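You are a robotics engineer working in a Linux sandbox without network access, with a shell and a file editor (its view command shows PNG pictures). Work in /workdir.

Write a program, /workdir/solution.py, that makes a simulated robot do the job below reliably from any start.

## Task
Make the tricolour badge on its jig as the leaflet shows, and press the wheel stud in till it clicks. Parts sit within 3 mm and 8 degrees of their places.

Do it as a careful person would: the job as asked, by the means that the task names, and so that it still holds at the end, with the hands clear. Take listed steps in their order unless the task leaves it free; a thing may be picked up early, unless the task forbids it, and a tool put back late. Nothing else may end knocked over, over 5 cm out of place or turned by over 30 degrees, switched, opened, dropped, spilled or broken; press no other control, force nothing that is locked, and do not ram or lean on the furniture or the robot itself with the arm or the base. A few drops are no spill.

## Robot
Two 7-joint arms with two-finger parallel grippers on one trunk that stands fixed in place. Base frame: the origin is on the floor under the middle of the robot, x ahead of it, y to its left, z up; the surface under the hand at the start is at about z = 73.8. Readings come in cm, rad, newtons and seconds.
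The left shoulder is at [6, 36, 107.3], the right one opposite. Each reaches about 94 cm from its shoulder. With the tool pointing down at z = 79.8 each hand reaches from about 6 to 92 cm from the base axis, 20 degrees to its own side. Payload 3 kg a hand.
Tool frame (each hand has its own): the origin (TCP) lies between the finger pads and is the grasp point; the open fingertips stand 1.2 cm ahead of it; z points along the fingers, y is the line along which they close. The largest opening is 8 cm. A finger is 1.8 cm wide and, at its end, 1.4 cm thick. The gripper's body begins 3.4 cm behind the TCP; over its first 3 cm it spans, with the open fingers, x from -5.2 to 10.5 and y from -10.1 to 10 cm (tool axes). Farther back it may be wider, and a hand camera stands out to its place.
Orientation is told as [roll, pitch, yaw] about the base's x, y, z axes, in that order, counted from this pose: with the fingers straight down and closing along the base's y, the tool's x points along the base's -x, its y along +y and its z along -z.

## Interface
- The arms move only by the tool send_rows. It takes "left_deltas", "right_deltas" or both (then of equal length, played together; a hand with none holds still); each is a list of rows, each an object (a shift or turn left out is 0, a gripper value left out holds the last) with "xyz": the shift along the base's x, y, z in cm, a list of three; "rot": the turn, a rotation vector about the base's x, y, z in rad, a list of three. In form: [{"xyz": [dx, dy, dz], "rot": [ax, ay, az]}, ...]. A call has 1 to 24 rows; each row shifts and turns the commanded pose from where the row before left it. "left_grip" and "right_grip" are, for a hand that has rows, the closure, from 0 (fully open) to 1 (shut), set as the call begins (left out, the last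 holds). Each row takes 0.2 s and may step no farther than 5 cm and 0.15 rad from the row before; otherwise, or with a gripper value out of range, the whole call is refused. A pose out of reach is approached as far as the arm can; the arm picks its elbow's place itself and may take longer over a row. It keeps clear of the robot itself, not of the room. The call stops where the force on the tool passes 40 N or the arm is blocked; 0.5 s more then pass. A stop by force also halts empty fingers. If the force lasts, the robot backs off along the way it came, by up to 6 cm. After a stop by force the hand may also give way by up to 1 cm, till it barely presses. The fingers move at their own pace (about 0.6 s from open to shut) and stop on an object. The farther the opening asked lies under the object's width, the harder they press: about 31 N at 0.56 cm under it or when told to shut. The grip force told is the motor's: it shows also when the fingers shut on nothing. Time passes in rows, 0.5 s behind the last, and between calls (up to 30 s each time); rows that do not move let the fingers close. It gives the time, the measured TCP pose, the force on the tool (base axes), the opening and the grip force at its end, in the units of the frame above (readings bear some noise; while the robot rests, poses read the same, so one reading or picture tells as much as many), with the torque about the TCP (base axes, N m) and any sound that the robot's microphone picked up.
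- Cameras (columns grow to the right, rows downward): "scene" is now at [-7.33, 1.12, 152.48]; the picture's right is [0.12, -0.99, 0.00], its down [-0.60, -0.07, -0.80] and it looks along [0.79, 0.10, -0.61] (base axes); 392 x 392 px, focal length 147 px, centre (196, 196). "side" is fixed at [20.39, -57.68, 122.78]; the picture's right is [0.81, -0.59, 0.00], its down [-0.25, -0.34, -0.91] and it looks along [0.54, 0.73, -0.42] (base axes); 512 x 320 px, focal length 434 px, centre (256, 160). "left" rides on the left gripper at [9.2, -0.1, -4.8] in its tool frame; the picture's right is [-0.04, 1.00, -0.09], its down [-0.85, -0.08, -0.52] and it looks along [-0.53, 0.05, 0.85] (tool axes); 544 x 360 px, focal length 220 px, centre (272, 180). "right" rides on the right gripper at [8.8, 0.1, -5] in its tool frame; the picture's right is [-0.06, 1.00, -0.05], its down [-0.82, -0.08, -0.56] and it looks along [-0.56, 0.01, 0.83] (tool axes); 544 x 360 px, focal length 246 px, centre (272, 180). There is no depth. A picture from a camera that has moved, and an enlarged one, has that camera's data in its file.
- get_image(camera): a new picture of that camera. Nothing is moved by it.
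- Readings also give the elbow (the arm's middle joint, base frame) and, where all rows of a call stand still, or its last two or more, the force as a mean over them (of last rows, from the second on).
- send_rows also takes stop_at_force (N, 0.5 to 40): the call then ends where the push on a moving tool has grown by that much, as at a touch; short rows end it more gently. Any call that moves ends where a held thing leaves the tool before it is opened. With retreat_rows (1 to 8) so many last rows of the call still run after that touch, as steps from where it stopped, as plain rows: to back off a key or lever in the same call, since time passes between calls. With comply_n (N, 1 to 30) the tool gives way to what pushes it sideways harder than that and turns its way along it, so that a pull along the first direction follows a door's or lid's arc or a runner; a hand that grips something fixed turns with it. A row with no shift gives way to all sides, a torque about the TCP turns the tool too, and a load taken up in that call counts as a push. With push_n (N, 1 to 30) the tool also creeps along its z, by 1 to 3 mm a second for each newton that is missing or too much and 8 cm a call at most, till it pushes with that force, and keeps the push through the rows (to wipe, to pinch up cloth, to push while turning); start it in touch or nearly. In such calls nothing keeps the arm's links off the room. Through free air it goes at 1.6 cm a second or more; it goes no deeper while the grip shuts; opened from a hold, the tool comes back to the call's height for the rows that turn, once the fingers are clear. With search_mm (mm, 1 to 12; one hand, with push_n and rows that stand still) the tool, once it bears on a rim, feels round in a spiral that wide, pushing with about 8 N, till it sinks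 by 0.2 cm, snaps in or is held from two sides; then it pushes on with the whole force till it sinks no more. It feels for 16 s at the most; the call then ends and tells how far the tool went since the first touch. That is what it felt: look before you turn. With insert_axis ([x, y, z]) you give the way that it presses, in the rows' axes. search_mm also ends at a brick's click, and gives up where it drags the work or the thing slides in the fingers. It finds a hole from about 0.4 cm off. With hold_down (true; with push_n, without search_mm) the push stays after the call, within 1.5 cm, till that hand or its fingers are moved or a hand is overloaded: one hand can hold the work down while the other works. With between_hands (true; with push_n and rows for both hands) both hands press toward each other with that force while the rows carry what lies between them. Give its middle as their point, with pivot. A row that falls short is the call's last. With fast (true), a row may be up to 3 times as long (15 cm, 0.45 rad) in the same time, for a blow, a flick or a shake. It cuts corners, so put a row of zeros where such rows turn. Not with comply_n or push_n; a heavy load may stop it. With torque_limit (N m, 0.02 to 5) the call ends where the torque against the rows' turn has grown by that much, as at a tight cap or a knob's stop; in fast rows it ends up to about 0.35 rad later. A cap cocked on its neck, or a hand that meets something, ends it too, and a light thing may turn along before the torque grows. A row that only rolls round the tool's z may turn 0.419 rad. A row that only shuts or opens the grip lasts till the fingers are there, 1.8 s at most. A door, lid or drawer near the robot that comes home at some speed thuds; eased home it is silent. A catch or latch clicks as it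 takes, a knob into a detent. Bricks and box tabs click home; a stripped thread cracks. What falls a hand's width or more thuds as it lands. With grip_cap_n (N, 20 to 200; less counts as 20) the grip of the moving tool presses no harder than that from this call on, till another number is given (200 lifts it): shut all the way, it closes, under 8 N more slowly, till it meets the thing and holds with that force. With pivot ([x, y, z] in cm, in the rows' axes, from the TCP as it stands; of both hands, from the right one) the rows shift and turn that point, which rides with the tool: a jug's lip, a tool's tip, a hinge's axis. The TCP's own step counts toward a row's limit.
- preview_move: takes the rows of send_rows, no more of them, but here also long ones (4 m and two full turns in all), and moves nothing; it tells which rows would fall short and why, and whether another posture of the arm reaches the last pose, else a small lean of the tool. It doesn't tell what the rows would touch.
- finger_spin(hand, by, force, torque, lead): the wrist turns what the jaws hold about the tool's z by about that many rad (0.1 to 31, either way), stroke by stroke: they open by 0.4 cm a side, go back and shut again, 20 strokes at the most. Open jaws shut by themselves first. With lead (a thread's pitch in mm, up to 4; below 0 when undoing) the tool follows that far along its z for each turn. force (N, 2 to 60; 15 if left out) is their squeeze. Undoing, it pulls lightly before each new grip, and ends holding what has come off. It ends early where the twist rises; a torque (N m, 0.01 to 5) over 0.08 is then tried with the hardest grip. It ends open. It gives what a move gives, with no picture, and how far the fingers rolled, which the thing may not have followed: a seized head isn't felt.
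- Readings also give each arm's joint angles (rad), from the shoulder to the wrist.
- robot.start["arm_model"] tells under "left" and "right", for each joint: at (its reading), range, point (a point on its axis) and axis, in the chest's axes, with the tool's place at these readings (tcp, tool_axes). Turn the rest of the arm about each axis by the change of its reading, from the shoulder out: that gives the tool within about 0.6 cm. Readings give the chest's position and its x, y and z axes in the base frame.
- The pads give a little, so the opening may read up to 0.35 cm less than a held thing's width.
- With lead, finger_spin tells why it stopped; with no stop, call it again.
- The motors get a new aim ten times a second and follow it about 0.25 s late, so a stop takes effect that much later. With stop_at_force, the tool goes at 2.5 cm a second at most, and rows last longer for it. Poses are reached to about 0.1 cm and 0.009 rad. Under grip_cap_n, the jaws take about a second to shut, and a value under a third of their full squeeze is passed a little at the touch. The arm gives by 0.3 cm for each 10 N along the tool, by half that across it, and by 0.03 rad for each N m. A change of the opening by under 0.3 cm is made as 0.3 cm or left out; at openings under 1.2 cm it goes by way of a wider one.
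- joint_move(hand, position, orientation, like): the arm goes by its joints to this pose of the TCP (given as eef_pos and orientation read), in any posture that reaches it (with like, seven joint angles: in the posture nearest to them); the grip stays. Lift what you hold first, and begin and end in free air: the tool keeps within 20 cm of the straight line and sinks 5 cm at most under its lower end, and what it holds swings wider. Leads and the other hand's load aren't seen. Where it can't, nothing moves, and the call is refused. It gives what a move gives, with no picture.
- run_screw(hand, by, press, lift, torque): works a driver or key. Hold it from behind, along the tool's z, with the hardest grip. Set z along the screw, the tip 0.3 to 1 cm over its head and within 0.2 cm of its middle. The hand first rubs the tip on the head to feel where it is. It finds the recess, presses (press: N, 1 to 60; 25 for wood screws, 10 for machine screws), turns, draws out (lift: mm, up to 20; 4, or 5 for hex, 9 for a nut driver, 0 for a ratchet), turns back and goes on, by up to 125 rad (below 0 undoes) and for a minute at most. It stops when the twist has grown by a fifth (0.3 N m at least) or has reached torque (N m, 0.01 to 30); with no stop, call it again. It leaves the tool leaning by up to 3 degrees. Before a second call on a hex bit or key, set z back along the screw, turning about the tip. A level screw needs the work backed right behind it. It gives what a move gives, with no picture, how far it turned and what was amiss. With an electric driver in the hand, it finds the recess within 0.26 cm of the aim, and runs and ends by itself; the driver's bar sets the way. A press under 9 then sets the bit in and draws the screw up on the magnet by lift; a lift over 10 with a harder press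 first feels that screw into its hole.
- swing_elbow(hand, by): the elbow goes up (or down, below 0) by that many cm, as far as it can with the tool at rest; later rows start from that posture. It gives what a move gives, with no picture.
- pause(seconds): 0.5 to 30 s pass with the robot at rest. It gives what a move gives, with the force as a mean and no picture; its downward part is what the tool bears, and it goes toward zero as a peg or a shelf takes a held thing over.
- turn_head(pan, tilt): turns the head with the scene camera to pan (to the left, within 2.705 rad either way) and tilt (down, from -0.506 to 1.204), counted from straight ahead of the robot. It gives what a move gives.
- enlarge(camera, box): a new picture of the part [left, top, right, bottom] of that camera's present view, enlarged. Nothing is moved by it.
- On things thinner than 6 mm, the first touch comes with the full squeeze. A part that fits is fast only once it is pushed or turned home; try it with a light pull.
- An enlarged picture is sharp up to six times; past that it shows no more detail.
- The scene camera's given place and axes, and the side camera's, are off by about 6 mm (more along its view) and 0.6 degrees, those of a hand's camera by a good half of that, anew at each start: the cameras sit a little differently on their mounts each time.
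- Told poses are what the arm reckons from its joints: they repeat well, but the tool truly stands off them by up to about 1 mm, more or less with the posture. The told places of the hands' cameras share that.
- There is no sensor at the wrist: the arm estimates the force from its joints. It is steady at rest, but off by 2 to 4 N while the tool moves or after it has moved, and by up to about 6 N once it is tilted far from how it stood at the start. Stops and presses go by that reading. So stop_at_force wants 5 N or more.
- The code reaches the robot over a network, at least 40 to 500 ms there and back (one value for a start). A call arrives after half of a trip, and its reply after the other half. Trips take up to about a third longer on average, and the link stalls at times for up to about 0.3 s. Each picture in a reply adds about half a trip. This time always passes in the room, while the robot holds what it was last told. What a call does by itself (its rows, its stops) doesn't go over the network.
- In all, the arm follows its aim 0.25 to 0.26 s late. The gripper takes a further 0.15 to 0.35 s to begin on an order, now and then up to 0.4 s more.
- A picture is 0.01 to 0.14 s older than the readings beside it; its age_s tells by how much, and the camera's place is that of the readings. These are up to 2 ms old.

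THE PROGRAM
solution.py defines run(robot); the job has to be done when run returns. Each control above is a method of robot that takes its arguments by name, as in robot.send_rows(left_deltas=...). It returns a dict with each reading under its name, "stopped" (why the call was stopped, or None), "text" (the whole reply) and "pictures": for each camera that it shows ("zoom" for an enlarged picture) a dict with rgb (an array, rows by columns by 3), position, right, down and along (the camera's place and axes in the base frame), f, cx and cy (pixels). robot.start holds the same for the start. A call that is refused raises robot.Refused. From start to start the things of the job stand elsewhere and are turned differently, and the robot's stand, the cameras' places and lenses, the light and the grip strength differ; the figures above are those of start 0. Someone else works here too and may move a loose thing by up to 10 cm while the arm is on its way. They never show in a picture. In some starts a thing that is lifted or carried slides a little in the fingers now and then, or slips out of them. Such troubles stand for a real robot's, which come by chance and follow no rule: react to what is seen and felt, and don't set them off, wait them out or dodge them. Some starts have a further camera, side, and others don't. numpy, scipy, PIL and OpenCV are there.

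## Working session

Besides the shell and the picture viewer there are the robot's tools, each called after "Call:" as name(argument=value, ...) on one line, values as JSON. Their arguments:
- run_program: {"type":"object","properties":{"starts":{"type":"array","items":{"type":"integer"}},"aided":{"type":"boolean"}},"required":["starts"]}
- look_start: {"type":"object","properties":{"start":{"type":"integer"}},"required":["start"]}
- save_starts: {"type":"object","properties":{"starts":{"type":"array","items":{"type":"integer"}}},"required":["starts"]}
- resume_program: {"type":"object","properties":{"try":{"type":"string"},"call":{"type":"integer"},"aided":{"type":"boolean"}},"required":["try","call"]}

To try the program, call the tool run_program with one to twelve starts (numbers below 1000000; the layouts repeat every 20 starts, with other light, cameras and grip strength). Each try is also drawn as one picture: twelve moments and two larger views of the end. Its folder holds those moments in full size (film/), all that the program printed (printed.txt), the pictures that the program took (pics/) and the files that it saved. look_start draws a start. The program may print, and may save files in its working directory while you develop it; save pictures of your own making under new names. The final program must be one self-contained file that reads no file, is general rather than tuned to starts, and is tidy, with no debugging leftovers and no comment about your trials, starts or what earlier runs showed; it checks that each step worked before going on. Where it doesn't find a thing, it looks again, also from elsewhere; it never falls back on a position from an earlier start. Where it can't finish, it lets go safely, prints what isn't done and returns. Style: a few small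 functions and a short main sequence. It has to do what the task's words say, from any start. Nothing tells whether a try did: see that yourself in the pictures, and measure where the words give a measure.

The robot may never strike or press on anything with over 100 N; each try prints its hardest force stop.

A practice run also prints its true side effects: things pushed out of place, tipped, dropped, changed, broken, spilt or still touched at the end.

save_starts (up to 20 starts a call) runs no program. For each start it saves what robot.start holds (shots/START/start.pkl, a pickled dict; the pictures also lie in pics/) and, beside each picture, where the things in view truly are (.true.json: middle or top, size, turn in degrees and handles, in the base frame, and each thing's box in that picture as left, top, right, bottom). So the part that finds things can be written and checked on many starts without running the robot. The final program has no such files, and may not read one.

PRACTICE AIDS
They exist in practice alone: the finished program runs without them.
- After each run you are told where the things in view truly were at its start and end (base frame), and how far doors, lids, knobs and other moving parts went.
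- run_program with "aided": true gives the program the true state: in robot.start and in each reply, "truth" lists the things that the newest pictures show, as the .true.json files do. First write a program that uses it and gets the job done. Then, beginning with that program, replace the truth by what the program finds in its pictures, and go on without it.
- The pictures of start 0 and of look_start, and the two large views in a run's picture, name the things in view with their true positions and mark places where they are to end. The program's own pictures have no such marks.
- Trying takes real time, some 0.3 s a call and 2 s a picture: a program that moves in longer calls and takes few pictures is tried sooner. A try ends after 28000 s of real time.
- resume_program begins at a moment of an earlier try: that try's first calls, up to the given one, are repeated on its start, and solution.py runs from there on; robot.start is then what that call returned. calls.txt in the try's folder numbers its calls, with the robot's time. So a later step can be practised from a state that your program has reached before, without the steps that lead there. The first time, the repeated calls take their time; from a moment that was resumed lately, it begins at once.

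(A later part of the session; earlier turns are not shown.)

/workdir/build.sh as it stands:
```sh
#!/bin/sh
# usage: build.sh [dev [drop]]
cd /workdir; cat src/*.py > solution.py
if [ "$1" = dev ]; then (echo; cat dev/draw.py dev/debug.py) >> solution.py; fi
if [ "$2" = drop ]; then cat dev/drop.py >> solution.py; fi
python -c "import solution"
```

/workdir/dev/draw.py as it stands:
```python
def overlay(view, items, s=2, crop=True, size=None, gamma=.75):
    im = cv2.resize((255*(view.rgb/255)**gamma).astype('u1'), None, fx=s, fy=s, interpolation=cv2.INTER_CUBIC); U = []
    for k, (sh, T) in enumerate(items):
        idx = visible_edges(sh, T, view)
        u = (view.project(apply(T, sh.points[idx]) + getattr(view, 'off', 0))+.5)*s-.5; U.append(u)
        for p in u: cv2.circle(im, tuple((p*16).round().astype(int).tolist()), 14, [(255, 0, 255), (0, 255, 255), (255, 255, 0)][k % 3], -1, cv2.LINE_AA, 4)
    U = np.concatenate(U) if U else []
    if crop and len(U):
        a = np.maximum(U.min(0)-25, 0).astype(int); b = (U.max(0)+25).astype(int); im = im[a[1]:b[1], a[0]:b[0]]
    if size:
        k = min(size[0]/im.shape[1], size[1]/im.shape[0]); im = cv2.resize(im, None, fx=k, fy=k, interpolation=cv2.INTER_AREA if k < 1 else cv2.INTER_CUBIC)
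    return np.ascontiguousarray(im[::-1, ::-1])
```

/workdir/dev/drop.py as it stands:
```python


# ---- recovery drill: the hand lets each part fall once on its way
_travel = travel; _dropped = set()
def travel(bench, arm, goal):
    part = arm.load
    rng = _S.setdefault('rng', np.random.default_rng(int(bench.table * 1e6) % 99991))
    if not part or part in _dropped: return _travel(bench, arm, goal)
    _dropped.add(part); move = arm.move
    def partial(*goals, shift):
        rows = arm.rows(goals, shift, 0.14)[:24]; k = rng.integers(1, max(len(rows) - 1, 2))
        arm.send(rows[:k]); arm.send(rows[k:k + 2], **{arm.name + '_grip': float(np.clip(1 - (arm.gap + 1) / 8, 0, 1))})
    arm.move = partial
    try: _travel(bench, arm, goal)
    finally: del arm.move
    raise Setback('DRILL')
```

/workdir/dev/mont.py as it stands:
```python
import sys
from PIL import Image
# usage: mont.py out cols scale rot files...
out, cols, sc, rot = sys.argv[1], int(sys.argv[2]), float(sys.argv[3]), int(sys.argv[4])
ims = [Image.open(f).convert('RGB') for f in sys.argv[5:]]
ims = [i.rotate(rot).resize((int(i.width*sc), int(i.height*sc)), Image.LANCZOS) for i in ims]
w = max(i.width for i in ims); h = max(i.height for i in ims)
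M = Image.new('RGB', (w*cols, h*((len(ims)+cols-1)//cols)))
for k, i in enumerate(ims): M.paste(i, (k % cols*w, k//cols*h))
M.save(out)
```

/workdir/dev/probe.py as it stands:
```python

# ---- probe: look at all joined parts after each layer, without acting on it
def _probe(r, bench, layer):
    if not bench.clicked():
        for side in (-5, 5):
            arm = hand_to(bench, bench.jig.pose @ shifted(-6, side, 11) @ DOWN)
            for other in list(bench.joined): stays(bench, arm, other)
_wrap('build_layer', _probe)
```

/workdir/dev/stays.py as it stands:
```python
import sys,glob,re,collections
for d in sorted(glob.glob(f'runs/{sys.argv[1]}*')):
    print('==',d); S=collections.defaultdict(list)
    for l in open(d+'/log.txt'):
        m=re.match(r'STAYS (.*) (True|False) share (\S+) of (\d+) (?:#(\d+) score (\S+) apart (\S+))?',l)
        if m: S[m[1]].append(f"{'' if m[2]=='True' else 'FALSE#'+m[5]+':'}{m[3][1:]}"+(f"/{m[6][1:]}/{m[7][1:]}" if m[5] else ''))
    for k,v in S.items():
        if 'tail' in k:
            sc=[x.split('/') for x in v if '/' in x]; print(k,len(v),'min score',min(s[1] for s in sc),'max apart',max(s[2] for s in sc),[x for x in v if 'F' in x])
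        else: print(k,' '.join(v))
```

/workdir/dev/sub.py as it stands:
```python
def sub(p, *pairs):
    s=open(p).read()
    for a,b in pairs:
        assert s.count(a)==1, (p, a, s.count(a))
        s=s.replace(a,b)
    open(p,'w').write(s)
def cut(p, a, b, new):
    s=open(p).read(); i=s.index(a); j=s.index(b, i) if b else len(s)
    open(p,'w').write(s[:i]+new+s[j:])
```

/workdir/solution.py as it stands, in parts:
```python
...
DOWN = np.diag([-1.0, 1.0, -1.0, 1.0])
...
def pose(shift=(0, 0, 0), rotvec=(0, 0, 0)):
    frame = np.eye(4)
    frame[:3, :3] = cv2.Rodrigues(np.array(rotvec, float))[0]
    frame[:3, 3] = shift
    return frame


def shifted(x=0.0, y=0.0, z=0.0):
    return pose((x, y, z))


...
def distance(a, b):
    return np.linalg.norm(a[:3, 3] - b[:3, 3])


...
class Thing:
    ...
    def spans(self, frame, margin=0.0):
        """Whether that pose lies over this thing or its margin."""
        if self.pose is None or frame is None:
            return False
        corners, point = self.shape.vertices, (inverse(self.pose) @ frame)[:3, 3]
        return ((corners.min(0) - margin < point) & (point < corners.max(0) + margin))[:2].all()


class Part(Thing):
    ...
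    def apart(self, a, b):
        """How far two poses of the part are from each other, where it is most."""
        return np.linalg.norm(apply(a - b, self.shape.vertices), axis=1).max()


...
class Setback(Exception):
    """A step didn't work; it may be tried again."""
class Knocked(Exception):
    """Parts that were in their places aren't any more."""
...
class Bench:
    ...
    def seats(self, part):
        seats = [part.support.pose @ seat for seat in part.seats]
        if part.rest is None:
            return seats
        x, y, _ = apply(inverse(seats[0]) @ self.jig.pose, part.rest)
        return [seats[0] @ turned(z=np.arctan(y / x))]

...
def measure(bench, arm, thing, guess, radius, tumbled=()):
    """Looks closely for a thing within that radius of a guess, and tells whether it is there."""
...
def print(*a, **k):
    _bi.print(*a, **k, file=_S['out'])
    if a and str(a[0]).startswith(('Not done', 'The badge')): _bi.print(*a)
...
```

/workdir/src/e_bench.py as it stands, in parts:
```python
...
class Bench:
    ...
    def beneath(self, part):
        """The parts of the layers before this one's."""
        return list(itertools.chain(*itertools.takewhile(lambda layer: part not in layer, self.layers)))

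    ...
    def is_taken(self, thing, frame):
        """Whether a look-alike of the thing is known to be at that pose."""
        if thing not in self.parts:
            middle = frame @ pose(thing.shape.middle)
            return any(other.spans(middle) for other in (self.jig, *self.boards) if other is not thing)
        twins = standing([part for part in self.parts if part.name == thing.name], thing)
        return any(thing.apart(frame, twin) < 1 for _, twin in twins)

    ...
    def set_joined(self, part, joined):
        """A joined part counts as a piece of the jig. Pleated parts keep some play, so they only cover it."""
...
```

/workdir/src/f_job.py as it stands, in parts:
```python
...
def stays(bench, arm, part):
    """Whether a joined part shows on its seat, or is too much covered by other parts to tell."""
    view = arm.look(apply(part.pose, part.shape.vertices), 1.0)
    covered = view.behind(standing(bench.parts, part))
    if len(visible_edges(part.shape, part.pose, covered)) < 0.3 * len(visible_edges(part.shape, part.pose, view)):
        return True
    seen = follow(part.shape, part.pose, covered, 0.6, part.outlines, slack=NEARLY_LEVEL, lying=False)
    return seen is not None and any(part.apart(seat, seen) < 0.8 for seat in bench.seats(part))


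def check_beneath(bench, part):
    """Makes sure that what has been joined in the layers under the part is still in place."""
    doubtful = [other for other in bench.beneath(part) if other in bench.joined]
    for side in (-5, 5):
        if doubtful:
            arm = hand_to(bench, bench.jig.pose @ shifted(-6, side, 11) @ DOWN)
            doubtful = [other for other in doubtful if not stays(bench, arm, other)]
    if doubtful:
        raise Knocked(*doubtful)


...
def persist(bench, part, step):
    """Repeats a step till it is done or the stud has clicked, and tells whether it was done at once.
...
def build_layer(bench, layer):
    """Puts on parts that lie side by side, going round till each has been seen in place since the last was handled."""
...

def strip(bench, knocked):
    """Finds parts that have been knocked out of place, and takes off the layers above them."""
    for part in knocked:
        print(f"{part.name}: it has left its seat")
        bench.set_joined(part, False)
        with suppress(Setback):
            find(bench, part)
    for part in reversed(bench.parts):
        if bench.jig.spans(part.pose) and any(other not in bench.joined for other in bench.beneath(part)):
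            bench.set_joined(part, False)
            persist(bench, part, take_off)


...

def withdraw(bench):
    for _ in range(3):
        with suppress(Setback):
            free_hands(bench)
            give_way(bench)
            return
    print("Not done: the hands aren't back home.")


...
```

```bash
cd /workdir && head -40 runs/048*/log.txt | cut -c1-220; tail -25 solution.py
```

```text
     [3] t=581.6 left 1 rows {'grip_cap_n': 20, 'left_grip': 0.0} -> [ 59.06   8.69 100.03] F [-1.7, -0.9, 0.2] gap 8.01  
calibrated left 0.47 [ 0.11  0.21 -0.39]
     [6] t=587.2 right 1 rows {'grip_cap_n': 20, 'right_grip': 0.0} -> [ 44.01 -39.56 107.26] F [-3.3, -1.3, 3.0] gap 7.96  
calibrated right 0.43 [ 0.08 -0.19 -0.17]
  #001 survey/find jig: [0.3 0.3] [73.21  8.82 77.5 ] tilt 0.1 yaw 1.8 d [-0.45  0.07  0.34]
TABLE 73.8 -> 74.0
leaflet ['[81.82 -8.51 74.  ] tilt 0.0 yaw 2.0']
  #002 run/survey rosette board: [0.59] [ 68.47 -11.91  74.08] tilt 0.1 yaw -3.8 d [ 0.47 -0.16  0.44]
  #003 run/survey large rosette: [0.09 0.14] NONE [ 83.98 -43.95  74.97] tilt 34.0 yaw 5.7 d [ 1.48 -1.7  -0.96]
  #004 run/survey large rosette: [0.25 0.6 ] [71.03  3.69 77.84] tilt 27.7 yaw 1.8 d [-1.22  0.94  1.92]
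  #005 run/survey small rosette: [0.59] [ 66.75 -14.47  75.83] tilt 0.0 yaw -3.3 d [-0.    0.03 -0.09]
  #006 run/survey wheel stud: [0.34 0.74] [ 77.32 -21.28  76.3 ] tilt 89.7 yaw -74.6 d [-0.79  0.11  0.31]
  #007 run/survey tail board: [0.61] [66.85 25.39 73.88] tilt 0.1 yaw 5.1 d [ 0.1  -0.11 -0.11]
     [27] t=627.9 left 10 rows {'stop_at_force': 8} -> [48.03 -0.   76.15] F [-2.3, 0.1, -1.0] gap 8.01  
     feel error [-0.01  0.08 -0.05  0.    0.11 -0.17]
     touch [0.9, 0.0, 4.0] [0.   0.   1.06]
TABLE 74.0 -> 74.06
PLAN none fan
PLAN [33] DRAG fan cost 0
     [36] t=646.0 left 1 rows {'grip_cap_n': 20, 'left_grip': 1.0} -> [71.95  7.29 85.17] F [0.4, -1.9, -0.2] gap 0.0  
  #008 drag/approach fan: [0.2  0.31] NONE [73.9   6.84 79.57] tilt 7.3 yaw -130.5 d [ 0.69 -1.99  1.32]
fan: it isn't where it was
     [38] t=649.2 left 1 rows {'grip_cap_n': 20, 'left_grip': 0.925} -> [71.95  7.29 85.17] F [0.6, -1.9, -0.2] gap 0.59  
  #009 look_afresh/find jig: [0.46 0.45] [73.18  8.81 77.48] tilt 0.1 yaw 2.1 d [-0.02 -0.01 -0.08]
TABLE 74.06 -> 74.06
  #010 look_afresh/find rosette board: [0.64] [ 68.5  -11.91  74.04] tilt 0.1 yaw -3.8 d [ 0.03  0.01 -0.02]
  #011 look_afresh/find tail board: [0.63] [66.88 25.37 73.88] tilt 0.1 yaw 5.1 d [ 0.03 -0.02 -0.18]
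  #012 look_afresh/find fan: [0.14 0.47 0.23 0.3  0.19] [73.3   8.9  78.01] tilt 0.0 yaw 2.7 d [ 0.09  0.08 -0.24]
  #013 look_afresh/find fan: [0.06 0.09 0.12 0.13 0.12] NONE [66.29 14.03 79.91] tilt 28.3v yaw -67.1 d [-1.46 -2.34  4.2 ]
  #014 look_afresh/find fan: [0.33 0.5 ] [73.28  8.9  78.03] tilt 0.0 yaw 2.7 d [-1.67  0.21  2.32]
  #015 look_afresh/find fan: [0.11 0.08 0.2  0.17 0.13] NONE [66.14  4.49 77.37] tilt 88.6v yaw 12.6 d [-0.24 -0.8   1.67]
  #016 look_afresh/find fan: [0.14 0.29 0.28 0.25 0.25] NONE [71.86  2.28 72.42] tilt 11.1 yaw 115.6 d [-1.35 -6.54 -5.83]
  #017 look_afresh/find fan: [0.14 0.26 0.18 0.2  0.2 ] NONE [73.15  8.95 78.23] tilt 1.9 yaw -75.6 d [-1.17  6.38  2.52]
  #018 look_afresh/find fan: [0.11 0.41 0.41 0.18 0.17] [73.21  8.93 78.06] tilt 0.0 yaw 105.0 d [-2.04 -7.69  2.35]
PLAN [62] fan left cost 9.22 grip [2.46 0.   1.56] w 2.96 c 0.72 pick [72.57 11.31 79.62 -0.    0.    0.26] place [48.    0.08 75.72 -0.    0.    0.26] real 654
     [64] t=804.4 left 1 rows {'grip_cap_n': 20, 'left_grip': 0.505} -> [72.61 11.29 84.51] F [-1.1, -1.3, -0.4] gap 4.0  
  #019 pick/approach fan: [0.46 0.63] [73.28  8.9  78.21] tilt 0.0 yaw 122.4 d [ 0.07 -0.04  0.15]
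fan: it isn't where it was
     [66] t=807.6 left 1 rows {'grip_cap_n': 20, 'left_grip': 0.42500000000000004} -> [72.61 11.29 84.51] F [-1.1, -1.2, -0.4] gap 4.6  
  #020 look_afresh/find jig: [0.44 0.44] [73.2   8.84 77.48] tilt 0.1 yaw 2.1 d [ 0.01  0.02 -0.08]
            if n == 'joint_move': print('     joint_move', r['time'], r[k['hand']+'_joint angles'], r['stopped'])
            if n == 'preview_move' and 'fall short' in r['text']: print('     preview', r['text'][:200])
            return r
        return g
_run = run
def run(robot):
    robot = _Robot(robot); _S['out'] = open('log.txt', 'w', buffering=1)
    try: _run(robot)
    except Exception: _tb.print_exc(file=_S['out']); raise
    finally: _pk.dump(_S['log'], open('log.pkl', 'wb'))
    b = _S['bench']; print('real', round(_tm.time()-_S['t0']), 'cpu', round(_tm.process_time()))
    if b.jig.pose is not None:
        h = b.relief().heights; cv2.imwrite('relief.png', np.clip((h - b.table)*45, 0, 255).astype('u1').T[::-1, ::-1])
SKIP, FANS = 7, (0,1,2)

def _skip(wide, bench):
    for k, part in enumerate(bench.parts[:SKIP]):
        part.pose = bench.seats(part)[FANS[k - 4] if part.name == 'fan' else 0]; bench.set_joined(part, True)
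    bench.layers = [l for l in bench.layers if any(p not in bench.joined for p in l)]
_wrap('leaflet_in', before=_skip)

def _once(*a):
    if not _S.get('once'):
        _S['once'] = 1; raise Setback('DRILL')
_wrap('put_on', before=_once)
```

```bash
cd /workdir && sed -i '/bench.layers = /d' dev/skip.py && python - <<'E'
exec(open('dev/sub.py').read())
sub('src/e_bench.py',
('''        """Whether a look-alike of the thing is known to be at that pose."""
''','''        """Whether a look-alike of the thing is known to be at that pose, or only some pleats round from it."""
'''),
('''thing.apart(frame, twin) < 1 for''','''thing.apart(frame, twin) < (6 if distance(frame, twin) < 0.5 else 1) for'''))
cut('src/f_job.py','def strip(bench','def withdraw','''def strip(bench):
    """Takes off, from the top down, whatever lies on the jig above an unfinished layer."""
    for part in reversed(bench.parts):
        if bench.jig.spans(part.pose) and any(other not in bench.joined for other in bench.beneath(part)):
            bench.set_joined(part, False)
            persist(bench, part, take_off)


def assemble(bench):
    """Builds the layers in their order, and again from where a part has been knocked out of place."""
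    for _ in range(6):
        with suppress(Knocked):
            strip(bench)
            for layer in bench.layers:
                if any(part not in bench.joined for part in layer):
                    build_layer(bench, layer)
            return
    raise Setback("the badge keeps coming apart")


''')
sub('src/f_job.py',('''    if doubtful:
        raise Knocked(*doubtful)
''','''    for other in doubtful:
        print(f"{other.name}: it has left its seat")
        bench.set_joined(other, False)
    if doubtful:
        raise Knocked
'''))
E
./build.sh dev && (echo "SKIP, FANS = 7, (0,1,2)"; cat dev/skip.py dev/trouble.py) >> solution.py
```

```text
(no output)
```

Call:
resume_program(try="045_start150", call=330)

```text
start 150: the program ran to its end; ended at 2289 s after 880 calls; force stops 0; side effects: none; picture: runs/049_start150/film.png
truly, at the start (base frame, cm): badge back middle [79.0, 28.3, 75.5], turned -103.0 degrees; badge tail middle [62.9, 20.6, 76.0], turned -82.0 degrees; badge tail middle [62.4, 29.6, 75.7], turned -65.0 degrees; badge tail middle [62.6, 25.6, 76.0], turned 110.0 degrees; pleated fan middle [61.8, -6.6, 76.2], turned -94.0 degrees; pleated fan middle [68.6, -7.0, 76.2], turned -94.0 degrees; pleated fan middle [75.3, -7.2, 76.2], turned -47.0 degrees; large rosette middle [58.2, -18.8, 75.6], turned 17.0 degrees; small rosette middle [66.9, -14.4, 75.6], turned 177.0 degrees; wheel stud middle [78.1, -20.7, 76.1], turned 32.0 degrees; tail board middle [67.0, 25.7, 74.9], turned -85.0 degrees; badge jig middle [68.1, 8.7, 76.2], turned -88.0 degrees; flag middle [74.3, 62.1, 75.9], its own corners [[71.7, 54.4, 74.5], [68.3, 63.9, 74.1], [68.6, 70.5, 74.1], [84.0, 59.1, 74.2]], 36% lying open; rosette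 board middle [68.4, -11.8, 75.9], turned -94.0 degrees
truly, at the end (base frame, cm): badge back middle [72.7, 8.9, 77.9], turned -88.0 degrees; badge tail middle [65.6, 11.6, 77.9], turned -101.0 degrees; badge tail middle [65.1, 8.6, 77.9], turned -87.0 degrees; badge tail middle [65.9, 5.6, 77.9], turned -74.0 degrees; pleated fan middle [72.0, 10.9, 78.6], turned 33.0 degrees; pleated fan middle [75.7, 8.9, 78.6], turned -87.0 degrees; pleated fan middle [72.2, 6.8, 78.6], turned 153.0 degrees; large rosette middle [73.3, 8.8, 79.0], turned 15.0 degrees; small rosette middle [73.4, 8.9, 79.7], turned -178.0 degrees; wheel stud middle [73.3, 8.9, 79.5], turned -98.0 degrees; tail board middle [67.0, 25.4, 74.9], turned -85.0 degrees; white t-shirt middle [75.4, -47.2, 77.9], its own corners (two of the hem, then the upper outer ends) [[75.1, -41.0, 74.6], [75.8, -47.3, 74.6], [66.1, -51.4, 74.5], [83.0, -42.0, 74.5]], the middle of its top edge [75.4, -56.2, 74.8], 19% lying open
The badge is made and its stud has clicked in.
```

```bash
cd /workdir && python dev/brief.py 049 | cut -c1-330
```

```text
== 049_start150
 cal0.47 cal0.44 #1:0.33 !! DRILL #8:0.49 #9:0.63 #10:0.57 #16NONE(fan 0.19) fan False share 0.80 of 421 #16 score 0.19 apart 2.30 d [-0.87 - #17NONE(fan 0.16) fan False share 0.89 of 396 #17 score 0.16 apart 5.13 d [1.29 -3 !! it has left its seat
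[59] large rosette right c0.30 #18:0.7 #19:0.53 #22:0.44 S(.06,-.05|0,0|j.41) OK S(.04,-.03|0,0|j.42) OK #28NONE(fan 0.2) #29NONE(fan 0.19) !! it isn't where it was put #30:0.47 #31:0.63 jm #32:0.63 #33:0.54 #38NONE(fan 0.21) #41NONE(fan 0.22) S(.66,.06|46,-11|j.48) NOTSEATED
PLAN none fan #49NONE(fan 0.19) #52NONE(fan 0.17) S(.66,.06|46,-11|j.48) NOTSEATED
PLAN none fan
[127] DRAG fan c0 #56:0.44 #57:0.63 #58:0.5
[157] fan left c0.84 #63:0.6 i(-.15,-.05,.33|0,-0|j.32) i(-.09,-.02,.33|1,-0|j.34) i(-.16,-.00,.28|1,0|j.38) S(.10,.21|9,1|j.55) NOTSEATED pv pv
[207] fan right c1.98 #85:0.63 i(-.04,.04,.17|1,0|j.54) S(.05,.20|9,-2|j.48) NOTSEATED
[239] fan left c2.35 #99:0.69 [253]the held thing left the tool; the commanded pose i !! the held thing left the tool; the comman #102:0.4 #103:0.63 #104:0.63 #105:0.61 S(.31,.03|9,0|j.49) NOTSEATED pv
[282] fan right c5.24 #113:0.6 i(-.02,.03,.23|0,0|j.57) jm S(.04,.20|9,-0|j.49) NOTSEATED
[315] fan left c5.54 #127:0.69 i(.06,-.01,.24|0,-0|j.39) S(.05,.18|9,-1|j.5) NOTSEATED pv
[348] fan right c10.56 #141:0.57 i(.04,.06,.27|0,-0|j.48) green tail False share 0.84 of 325 #148 score 0.51 apart 0.82 d  S(.04,.21|9,-1|j.49) NOTSEATED
[382] fan left c3.03 #156:0.66 #157:0.5 green tail False share 1.00 of 325 #159 score 0.64 apart 0.87 d 
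[412] fan left c3.27 #163:0.66 i(.03,.02,.28|0,0|j.41) S(.03,.19|8,-1|j.51) NOTSEATED
[438] fan left c3.74 #174:0.67 jm #175:0.54 green tail False share 1.00 of 325 #177 score 0.60 apart 1.01 d 
[469] fan left c4.07 #181:0.67 i(-.02,-.01,.30|0,-0|j.39) S(.03,.19|8,-0|j.51) NOTSEATED
[496] fan right c3.72 #192:0.62 #193:0.46 #195:0.44
[522] fan right c4.78 #198:0.62 i(-.03,-.04,.16|0,-0|j.53) S(.02,.15|8,-1|j.47) NOTSEATED
[550] fan left c4.37 #209:0.71 jm #210:0.48 #212NONE(green tail 0.18) green tail False share 1.00 of 325 #212 score 0.18 apart 0.86 d  #213:0.4 green tail False share 1.00 of 444 #215 score 0.66 apart 0.90 d  !! it has left its seat
[581] fan left c2.22 #216:0.68 #217:0.53
[603] fan left c2.46 #218:0.65 #219:0.5 S(.88,.02|0,5|j.51) NOTSEATED
[628] green tail left c1.12 #224:0.72 S(.87,.02|0,5|j.5) NOTSEATED
[638] green tail left c5.32 #230:0.72 i(.02,-.01,.09|6,-0|j.65) S(.06,-.01|0,0|j.53) OK S(.02,.13|0,0|j.54) OK S(.01,-.00|0,0|j.51) OK
[675] fan left c1.04 #250:0.66 i(-.03,-.02,.07|1,0|j.51) S(.03,-.02|0,-0|j.58) OK jm
[703] fan right c2.13 #261:0.63 i(.03,.01,.00|0,-0|j.53) S(.06,.02|0,-0|j.58) OK
[730] fan left c1.78 #272:0.63 i(.00,-.12,.10|4,-1|j.6) #281:0.42 S(.08,.01|0,1|j.51) OK S(.04,-.03|0,-0|j.56) OK S(.05,-.02|0,1|j.54) OK
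[764] large rosette left c0.30 #291:0.66 i(.07,-.02,.13|0,-0|j.53) S(.05,-.01|0,-0|j.56) OK
[790] small rosette left c0.99 #302:0.7 i(.06,-.02,.11|0,0|j.6h.56) S(.06,.00|0,-0|j.57h.57) OK
[819] wheel stud right c6.89 #318:0.73 #323:0.44 S(.04,.16|0,-0|j.51h.48) OK [876]F [-7.8, 1.6, 16.1]['heard: snap'] PRESS None
The badge is made and its stud has clicked in.
real 2090 cpu 327
```

```bash
cd /workdir && grep "STAYS green" runs/049*/log.txt | cut -c1-130; cd runs/049_start150 && python /workdir/dev/mont.py /tmp/m.jpg 3 0.6 180 o016.jpg o055.jpg o060.jpg o081.jpg o083.jpg o095.jpg o174.jpg o215.jpg o220.jpg
```

```text
STAYS green tail True share 0.76 of 325 #11 score 0.57 apart 0.11 d [ 0.05  0.07  0.07 -0.    0.01  0.08]
STAYS green tail True share 0.82 of 325 #35 score 0.60 apart 0.12 d [ 0.05  0.1   0.03 -0.01  0.03  0.11]
STAYS green tail True share 0.83 of 325 #46 score 0.58 apart 0.08 d [-0.01  0.05  0.06 -0.    0.01 -0.03]
STAYS green tail True share 1.00 of 325 #60 score 0.45 apart 0.48 d [ 0.1   0.07 -0.07  0.01 -0.01 -2.31]
STAYS green tail True share 0.77 of 325 #78 score 0.56 apart 0.72 d [-0.45  0.26  0.46  0.03 -0.09  3.08]
STAYS green tail True share 0.80 of 325 #92 score 0.58 apart 0.73 d [-0.38  0.31  0.51  0.03 -0.09  2.66]
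STAYS green tail True share 0.82 of 325 #106 score 0.55 apart 0.76 d [-0.33  0.41  0.53  0.03 -0.09  2.54]
STAYS green tail True share 0.81 of 325 #120 score 0.56 apart 0.76 d [-0.44  0.3   0.51  0.03 -0.11  2.43]
STAYS green tail True share 0.82 of 325 #134 score 0.58 apart 0.69 d [-0.43  0.26  0.45  0.01 -0.04  2.52]
STAYS green tail False share 0.84 of 325 #148 score 0.51 apart 0.82 d [-0.42  0.32  0.6   0.01 -0.05  2.65]
STAYS green tail True share 0.84 of 442 #151 score 0.48 apart 0.66 d [-0.29  0.34  0.48  0.08 -0.08  0.79]
STAYS green tail False share 1.00 of 325 #159 score 0.64 apart 0.87 d [-0.45  0.38  0.61  0.05 -0.16  2.83]
STAYS green tail True share 1.00 of 441 #162 score 0.62 apart 0.75 d [-0.34  0.41  0.52  0.12 -0.1   1.07]
STAYS green tail False share 1.00 of 325 #177 score 0.60 apart 1.01 d [-0.5   0.39  0.76  0.05 -0.13  3.57]
STAYS green tail True share 1.00 of 442 #180 score 0.62 apart 0.78 d [-0.36  0.42  0.53  0.1  -0.09  1.57]
STAYS green tail True share 1.00 of 325 #195 score 0.44 apart 0.62 d [-0.02  0.57 -0.11  0.01 -0.04  3.77]
STAYS green tail False share 1.00 of 325 #212 score 0.18 apart 0.86 d [-0.69  0.51  0.02 -0.    0.    0.63]
STAYS green tail False share 1.00 of 444 #215 score 0.66 apart 0.90 d [-0.68  0.51  0.08 -0.06  0.01  4.77]
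STAYS green tail True share 0.76 of 325 #329 score 0.61 apart 0.06 d [ 0.04 -0.01  0.05 -0.01  0.01 -0.15]
```

View /tmp/m.jpg

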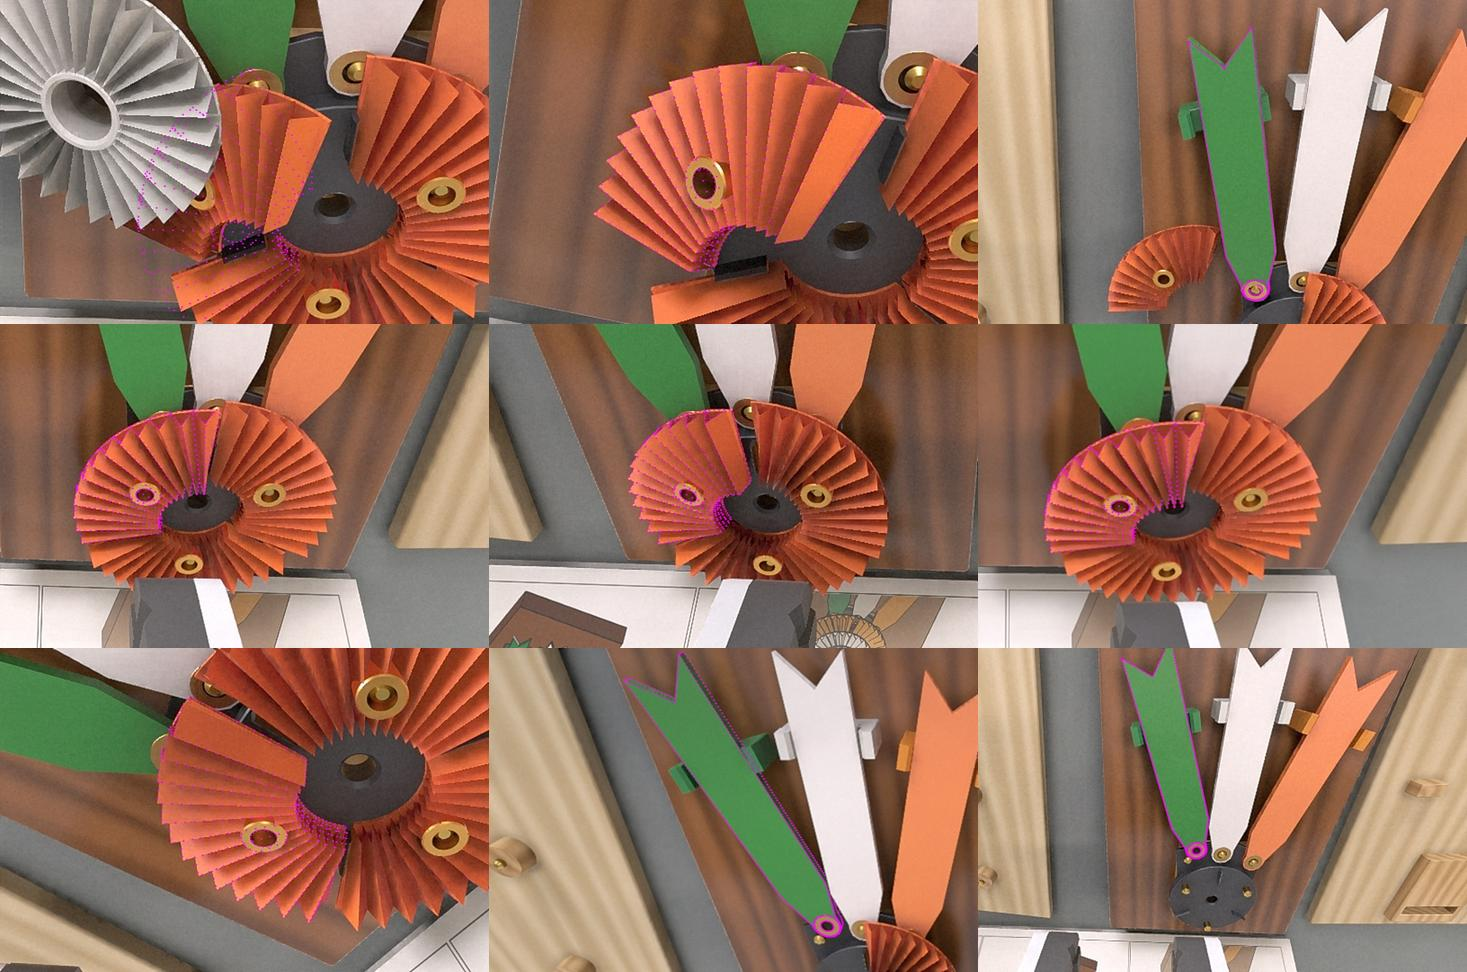

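```bash
cd /workdir && python - <<'E'
exec(open('dev/sub.py').read())
sub('src/f_job.py',
('any(part.apart(seat, seen) < 0.8 for seat in bench.seats(part))','any(part.apart(seat, seen) < 0.5 for seat in [part.pose, *bench.seats(part)])'),
('''shifted(-6, side, 11) @ DOWN)
''','''shifted(-6, side, 11) @ DOWN)
            if not measure(bench, arm, bench.jig, bench.jig.pose, 1.0):
                raise Setback("the jig isn't where it was")
'''))
sub('dev/probe.py',('''            for other in''','''            measure(bench, arm, bench.jig, bench.jig.pose, 1.0)
            for other in'''))
E
./build.sh dev && (echo "SKIP, FANS = 9, (0,1,2)"; cat dev/skip.py) >> solution.py
```

```text
(no output)
```

Call:
resume_program(try="045_start150", call=487)

```text
start 150: the program ran to its end; ended at 2635 s after 798 calls; force stops 1, the hardest at 40 N; side effects: none; picture: runs/050_start150/film.png
truly, at the start (base frame, cm): badge back middle [79.0, 28.3, 75.5], turned -103.0 degrees; badge tail middle [62.9, 20.6, 76.0], turned -82.0 degrees; badge tail middle [62.4, 29.6, 75.7], turned -65.0 degrees; badge tail middle [62.6, 25.6, 76.0], turned 110.0 degrees; pleated fan middle [61.8, -6.6, 76.2], turned -94.0 degrees; pleated fan middle [68.6, -7.0, 76.2], turned -94.0 degrees; pleated fan middle [75.3, -7.2, 76.2], turned -47.0 degrees; large rosette middle [58.2, -18.8, 75.6], turned 17.0 degrees; small rosette middle [66.9, -14.4, 75.6], turned 177.0 degrees; wheel stud middle [78.1, -20.7, 76.1], turned 32.0 degrees; tail board middle [67.0, 25.7, 74.9], turned -85.0 degrees; badge jig middle [68.1, 8.7, 76.2], turned -88.0 degrees; flag middle [74.3, 62.1, 75.9], its own corners [[71.7, 54.4, 74.5], [68.3, 63.9, 74.1], [68.6, 70.5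, 74.1], [84.0, 59.1, 74.2]], 36% lying open; rosette board middle [68.4, -11.8, 75.9], turned -94.0 degrees
truly, at the end (base frame, cm): badge back middle [72.7, 9.0, 77.9], turned -87.0 degrees; badge tail middle [65.7, 11.7, 77.9], turned -101.0 degrees; badge tail middle [65.2, 8.6, 77.9], turned -87.0 degrees; badge tail middle [66.0, 5.6, 77.9], turned -73.0 degrees; pleated fan middle [72.0, 11.0, 78.6], turned 33.0 degrees; pleated fan middle [72.2, 6.9, 78.6], turned 153.0 degrees; pleated fan middle [75.7, 9.0, 78.6], turned -88.0 degrees; large rosette middle [73.4, 9.1, 79.0], turned -23.0 degrees; small rosette middle [73.4, 9.0, 79.7], turned 175.0 degrees; wheel stud middle [73.3, 9.0, 79.5], turned -56.0 degrees; tail board middle [67.0, 25.4, 74.9], turned -85.0 degrees; white t-shirt middle [75.4, -47.2, 77.9], its own corners (two of the hem, then the upper outer ends) [[75.1, -41.0, 74.6], [75.8, -47.3, 74.6], [66.1, -51.4, 74.5], [83.0, -42.0, 74.5]], the middle of its top edge [75.4, -56.2, 74.8], 19% lying open; laundry tray middle [74.8, -47.1, 76.8], turned -88.0 degrees
The badge is made and its stud has clicked in.
```

```bash
cd /workdir && python dev/brief.py 050 | cut -c1-400; python dev/stays.py 050
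```

```text
== 050_start150
 cal0.45 cal0.43 #1:0.29 #4:0.28 S(.06,.16|0,1|j.53h.46) OK #11:0.41 #12:0.36 green tail False share 0.76 of 325 #12 score 0.36 apart 0.69 d [ #16NONE(fan 0.24) fan False share 0.60 of 422 #16 score 0.24 apart 2.55 d [0.96 0. #20NONE(green tail 0.19) green tail False share 0.79 of 444 #20 score 0.19 apart 0.28 d [ #21NONE(fan 0.
[52] wheel stud left c0.95 #22:0.66 #23:0.69
[75] small rosette left c0.30 #24:0.64 #25:0.56
[98] large rosette left c0.30 #26:0.67 #27:0.57
[119] fan left c4.23 #28NONE(fan 0.18) !! it isn't where it was #29:0.41 jm #30:0.63 #31:0.62 #32:0.55 #33:0.43
PLAN none fan
[144] DRAG fan c0 #38:0.43 #39:0.63 #40:0.54 #41:0.43
[173] DRAG fan c0 #46:0.42 #47:0.63 #48:0.55 #49:0.43
[202] DRAG fan c0 !! no hand can get at it #53:0.43 #54:0.63 #55:0.56 #56:0.43
[218] DRAG fan c0 [228]stop #61:0.43 #62:0.61 #63:0.54
[243] fan left c2.59 #64:0.68 #65:0.39
[253] fan right c4.47 #69:0.57 #70:0.57 jm
[279] fan left c2.56 #71:0.65 #72:0.44 S(.02,.21|18,-6|j.51) NOTSEATED
[306] green tail left c0.53 #77:0.73 S(.04,.25|13,-5|j.53) NOTSEATED
[318] green tail right c1.71 #84:0.61 !! it isn't where it was #85:0.49 #86:0.62 #87:0.63 #88:0.73 S(.02,.19|18,-6|j.52) NOTSEATED
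[348] green tail left c3.72 #95:0.73 S(.03,.23|18,-5|j.51) NOTSEATED
[360] green tail right c4.91 #102:0.63 !! it isn't where it was #103:0.49 #104:0.62 #105:0.62 #106:0.7 #111NONE(green tail 0.28) S(.03,.23|19,-5|j.53) NOTSEATED
[390] green tail left c5.32 #114:0.74 i(.04,-.03,.11|6,-0|j.59) S(.07,.01|0,-1|j.54) OK S(.03,.13|0,-0|j.56) OK S(.03,-.02|0,-0|j.48) OK pv pv pv
[431] fan left c1.62 #135:0.67 [442]the held thing left the tool; the commanded pose i !! the held thing left the tool; the comman #136:0.56 #137:0.59 #138NONE(fan 0.19) #139:0.63
[464] fan left c1.09 #145:0.7 [473]the force on the tool passed its limit at 40 N (th i(.03,-.02,.03|0,-0|j.53) S(.05,-.03|0,0|j.56) OK
[490] fan left c1.40 #156:0.69 i(.01,-.03,.21|4,-0|j.51) S(.08,-.02|1,-0|j.51) OK
[517] DRAG fan c0 #169:0.46 #170:0.61 #171:0.49
[544] DRAG fan c0 #174:0.47 #175:0.63 #176:0.53
[570] DRAG fan c0 jm #179:0.46 #180:0.63 #181:0.51
[597] DRAG fan c0 #183:0.31 #184:0.48 #185:0.63 #186:0.56
[626] OVERTURN fan right c4.35 #188:0.61 #189NONE(fan 0.2) #190:0.56
[652] fan left c1.04 #191:0.66 i(-.01,.01,.05|0,0|j.45) S(.04,-.00|0,0|j.53) OK S(.04,-.03|0,-0|j.52) OK #208:0.43 S(.09,-.03|0,-1|j.53) OK
[686] large rosette left c0.30 #210:0.66 i(.04,.06,.08|0,-0|j.52) S(.04,-.00|0,-1|j.48) OK
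[712] small rosette left c0.32 #221:0.68 i(-.07,.00,.17|1,0|j.51h.47) S(.01,.01|0,1|j.49h.54) OK
[740] wheel stud left c1.70 #237:0.75 i(-.04,-.05,1.91|0,-0|j.45h.38) S(.04,.16|0,-0|j.48h.45) OK [794]F [-7.5, 2.1, 15.5]['heard: snap'] PRESS None
The badge is made and its stud has clicked in.
real 2226 cpu 560
== runs/050_start150
back .06 .51/.52/.08 .52/.53/.13 .52/.50/.13 .52/.52/.11 .53/.52/.12 .79/.59/.09 .80/.60/.07 .79/.62/.04 .80/.61/.05 .81/.60/.11 .83/.59/.12 .07
green tail 4 min score .19 max apart .69 ['FALSE#12:.76/.36/.69', 'FALSE#20:.79/.19/.28']
white tail 8 min score .45 max apart .17 []
orange tail 8 min score .63 max apart .19 []
fan .20 .48/.63/.25 FALSE#16:.60/.24/.55 FALSE#21:.47/.30/.07 .45/.66/.19 .15 .60/.59/.17
large rosette .46/.66/.22 .47/.62/.10
small rosette .54/.60/.28 .55/.62/.18
```

```bash
cd /workdir && grep -n -A16 "^PLAN \[464\]" runs/050*/log.txt | cut -c1-260; cd runs/050_start150 && python /workdir/dev/mont.py /tmp/m.jpg 4 0.45 0 o032.jpg o040.jpg o048.jpg o063.jpg o077.jpg o084.jpg o139.jpg o145.jpg o168.jpg o173.jpg o178.jpg o186.jpg
```

```text
389:PLAN [464] fan left cost 1.09 grip [2.46 0.   1.32] w 2.96 c 0.24 pick [ 56.78 -10.47  75.98  -0.02  -0.23  -0.65] place [72.12 11.11 79.79  0.   -0.    0.57] real 1525
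390-     [466] t=1951.3 left 1 rows {'grip_cap_n': 20, 'left_grip': 0.505} -> [ 56.86 -10.39  80.95] F [-2.4, -1.4, -3.6] gap 4.0  
391-  #145 pick/approach fan: [0.7] [ 55.48 -12.31  74.42] tilt 13.0 yaw 53.1 d [-0.15  0.14  0.04]
392-     [469] t=1956.5 left 12 rows {'stop_at_force': 8} -> [ 56.53 -10.36  76.67] F [-2.1, -1.4, -2.0] gap 4.0  
393-     feel error [-0.07  0.05 -0.04  0.21  0.3   0.  ]
394-     touch [-0.8, -2.8, -2.1] [ 0.03 -0.03 -0.01]
395-     [473] t=1963.0 left 1 rows {'grip_cap_n': 20, 'left_grip': 1.0} -> [ 56.63 -10.32  76.05] F [-0.1, -2.2, -2.4] gap 2.93 STOP stopped in row 1 (left hand): the force on the tool passed its limit at 40 N (the readings are from after the  
396-  #146 insert/check_hold fan: [0.61] [73.38  9.01 80.96] tilt 0.4 yaw 121.1 d [-0.07  0.04 -0.03]
397-  #147 check_hold/check_jig jig: [0.61] [73.3   9.04 77.59] tilt 0.2 yaw 2.8 d [-0.15 -0.   -0.11]
398-     rel [0.12 0.01 2.68] [ 0.31 -0.37 -1.73] 
399-  #148 line_up/check_hold fan: [0.61] [73.29  9.01 79.51] tilt 0.4 yaw 122.6 d [-0.01 -0.08  0.02]
400-  #149 check_hold/check_jig jig: [0.56] [73.32  9.04 77.57] tilt 0.1 yaw 2.8 d [ 0.03  0.   -0.02]
401-     rel [-0.03 -0.02  1.26] [ 0.37  0.23 -0.22] 
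402-     [479] t=1973.3 left 3 rows {'stop_at_force': 8} -> [71.98 11.09 80.5 ] F [-0.9, -1.8, -1.3] gap 2.9  
403-     feel error [-0.01 -0.03 -0.03 -0.09  0.19  0.29]
404-     [480] t=1974.8 left 3 rows {'stop_at_force': 8} -> [71.98 11.08 80.26] F [-1.2, -0.2, -1.4] gap 2.9  
405-     feel error [-0.01 -0.04  0.01 -0.12 -0.17 -0.11]
```

View /tmp/m.jpg

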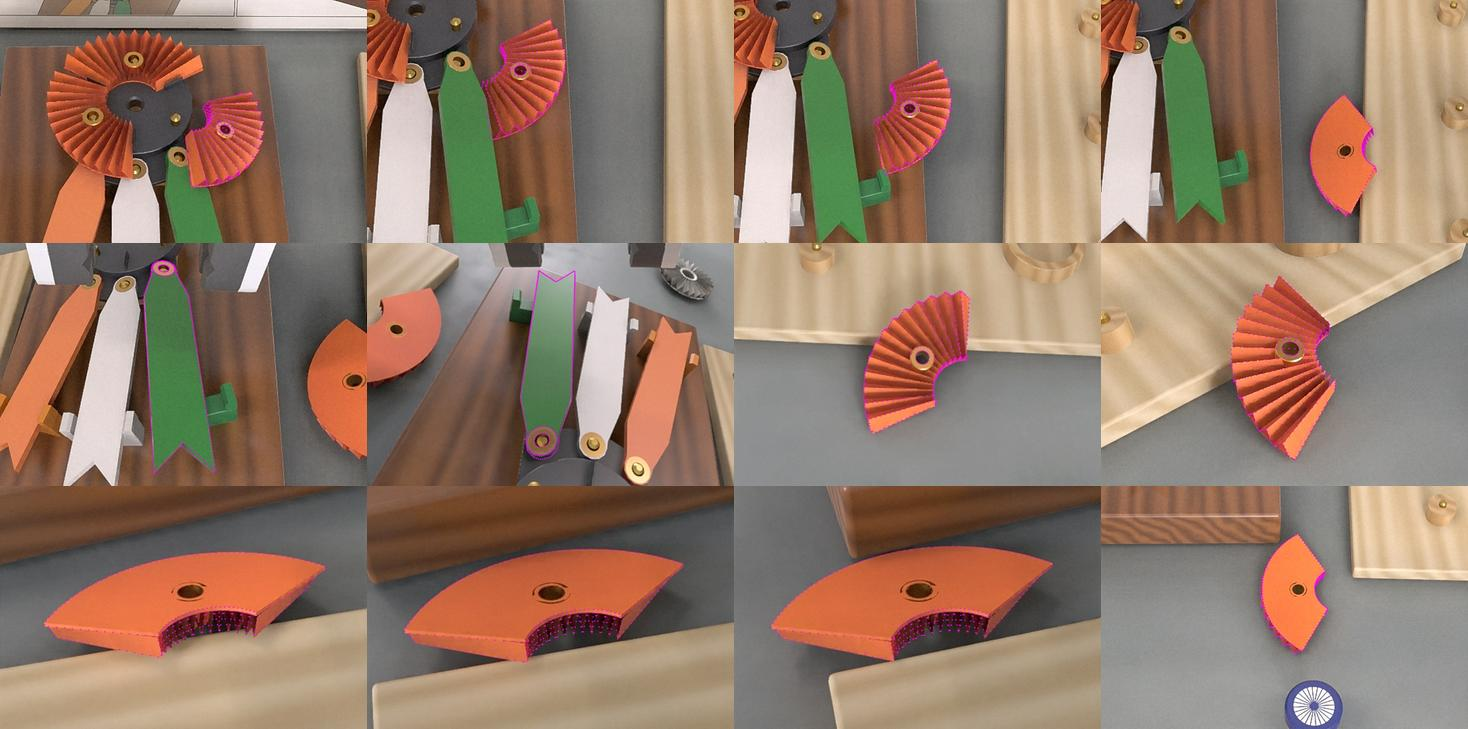

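```bash
cd /workdir && ./build.sh && wc -l solution.py && awk 'length>120{print FILENAME": "FNR}' solution.py; python -m pyflakes solution.py 2>&1 | head; sed -n '/^def press/,$p' solution.py; rm -rf dev/src_v13; cp -r src dev/src_v13; cp solution.py dev/final_c.py
```

```text
1718 solution.py
python3.13: No module named pyflakes
def press(bench):
    """Presses the stud with the shut fingertips, harder and harder, till it clicks."""
    relief = bench.relief(bench.stud)
    arm, tool = max(fingertip_poses(bench, apply(bench.stud.pose, (0, 0, 0.8)), LEANS[:3]),
                    key=lambda option: (relief.clearance(option[1], hand_points(0)) > 0.5, option[1][2, 2] < -0.999))
    travel(bench, arm, raised(tool, 3))
    arm.set_gap(0)
    arm.move(raised(tool, 0.8), shift=0.6)
    free = arm.push
    for _ in range(24):
        if not bench.clicked() and arm.push - free < 32:
            arm.move(raised(arm.tool, -0.2), shift=0.1)
    arm.move(raised(arm.tool, 4), shift=0.6)
    if not bench.clicked():
        raise Setback("it doesn't click")


# ---------------------------------------------------------------- the job


def look_afresh(bench, part):
    """Frees the hands, then finds the jig, the boards near the part, and the part."""
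    free_hands(bench)
    find(bench, bench.jig)
    bench.set_table(bench.table)
    for board in bench.boards:
        if board.spans(part.pose, margin=12):
            with suppress(Setback):
                find(bench, board)
    find(bench, part)


def stays(bench, arm, part):
    """Whether a joined part shows on its seat, or is too much covered by other parts to tell."""
    view = arm.look(apply(part.pose, part.shape.vertices), 1.0)
    covered = view.behind(standing(bench.parts, part))
    if len(visible_edges(part.shape, part.pose, covered)) < 0.3 * len(visible_edges(part.shape, part.pose, view)):
        return True
    seen = follow(part.shape, part.pose, covered, 0.6, part.outlines, slack=NEARLY_LEVEL, lying=False)
    return seen is not None and any(part.apart(seat, seen) < 0.5 for seat in [part.pose, *bench.seats(part)])


def check_beneath(bench, part):
    """Makes sure that what has been joined in the layers under the part is still in place."""
    doubtful = [other for other in bench.beneath(part) if other in bench.joined]
    for side in (-5, 5):
        if doubtful:
            arm = hand_to(bench, bench.jig.pose @ shifted(-6, side, 11) @ DOWN)
            if not measure(bench, arm, bench.jig, bench.jig.pose, 1.0):
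                raise Setback("the jig isn't where it was")
            doubtful = [other for other in doubtful if not stays(bench, arm, other)]
    for other in doubtful:
        print(f"{other.name}: it has left its seat")
        bench.set_joined(other, False)
    if doubtful:
        raise Knocked


def put_on(bench, part):
    """Brings the part a step nearer to its seat, and there presses the stud home. Tells whether that is done."""
    if not on_seat(bench, part):
        move_part(bench, part)
        return False
    if part is bench.stud:
        check_beneath(bench, part)
        press(bench)
    return True


def take_off(bench, part):
    """Lays the part aside if it is on the jig. Tells whether it is off."""
    if bench.jig.spans(part.pose):
        lay_aside(bench, part, clearing_plans)
    return not bench.jig.spans(part.pose)


def persist(bench, part, step):
    """Repeats a step till it is done or the stud has clicked, and tells whether it was done at once.

    After a setback the part is found afresh; then, and after handling it on the jig, the layers under it are checked.
    """
    lost, blind, troubled = part.pose is None, 0, False
    for attempt in range(30):
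        if bench.clicked():
            return False
        try:
            if lost:
                look_afresh(bench, part)
                lost = False
            if troubled:
                check_beneath(bench, part)
            troubled = bench.jig.spans(part.pose, margin=2)
            if step(bench, part):
                return attempt == 0
        except Setback as setback:
            print(f"{part.name}: {setback}")
            blind, lost, troubled = blind + lost, True, True
            if blind == 3:
                break
    raise Setback(f"the {part.name} isn't in its place")


def build_layer(bench, layer):
    """Puts on parts that lie side by side, going round till each has been seen in place since the last was handled."""
    sound = 0
    for part in 5 * layer:
        bench.set_joined(part, False)
        sound = sound + 1 if persist(bench, part, put_on) else 1
        bench.set_joined(part, True)
        if sound == len(layer):
            return
    raise Setback(f"the {layer[0].name} and its neighbours don't stay in their places")


def strip(bench):
    """Takes off, from the top down, whatever lies on the jig above an unfinished layer."""
    for part in reversed(bench.parts):
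        if bench.jig.spans(part.pose) and any(other not in bench.joined for other in bench.beneath(part)):
            bench.set_joined(part, False)
            persist(bench, part, take_off)


def assemble(bench):
    """Builds the layers in their order, and again from where a part has been knocked out of place."""
    for _ in range(6):
        with suppress(Knocked):
            strip(bench)
            for layer in bench.layers:
                if any(part not in bench.joined for part in layer):
                    build_layer(bench, layer)
            return
    raise Setback("the badge keeps coming apart")


def withdraw(bench):
    for _ in range(3):
        with suppress(Setback):
            free_hands(bench)
            give_way(bench)
            return
    print("Not done: the hands aren't back home.")


def run(robot):
    bench = Bench(robot)
    try:
        survey(bench)
        assemble(bench)
        print("The badge is made and its stud has clicked in.")
    except Setback as setback:
        print(f"Not done: {setback}.")
    withdraw(bench)
```

```bash
cd /workdir && python - <<'E'
exec(open('dev/sub.py').read())
sub('src/f_job.py',
('''    doubtful = [other for other in bench.beneath(part) if other in bench.joined]
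''','''    doubtful, jig_seen = [other for other in bench.beneath(part) if other in bench.joined], False
'''),
('''            if not measure(bench, arm, bench.jig, bench.jig.pose, 1.0):
                raise Setback("the jig isn't where it was")
''','''            jig_seen |= measure(bench, arm, bench.jig, bench.jig.pose, 1.0)
'''),
('''    for other in doubtful:
''','''    if doubtful and not jig_seen:
        raise Setback("the jig isn't where it was")
    for other in doubtful:
'''))
E
./build.sh && rm -rf dev/src_v13; cp -r src dev/src_v13; cp solution.py dev/final_c.py
```

```text
(no output)
```

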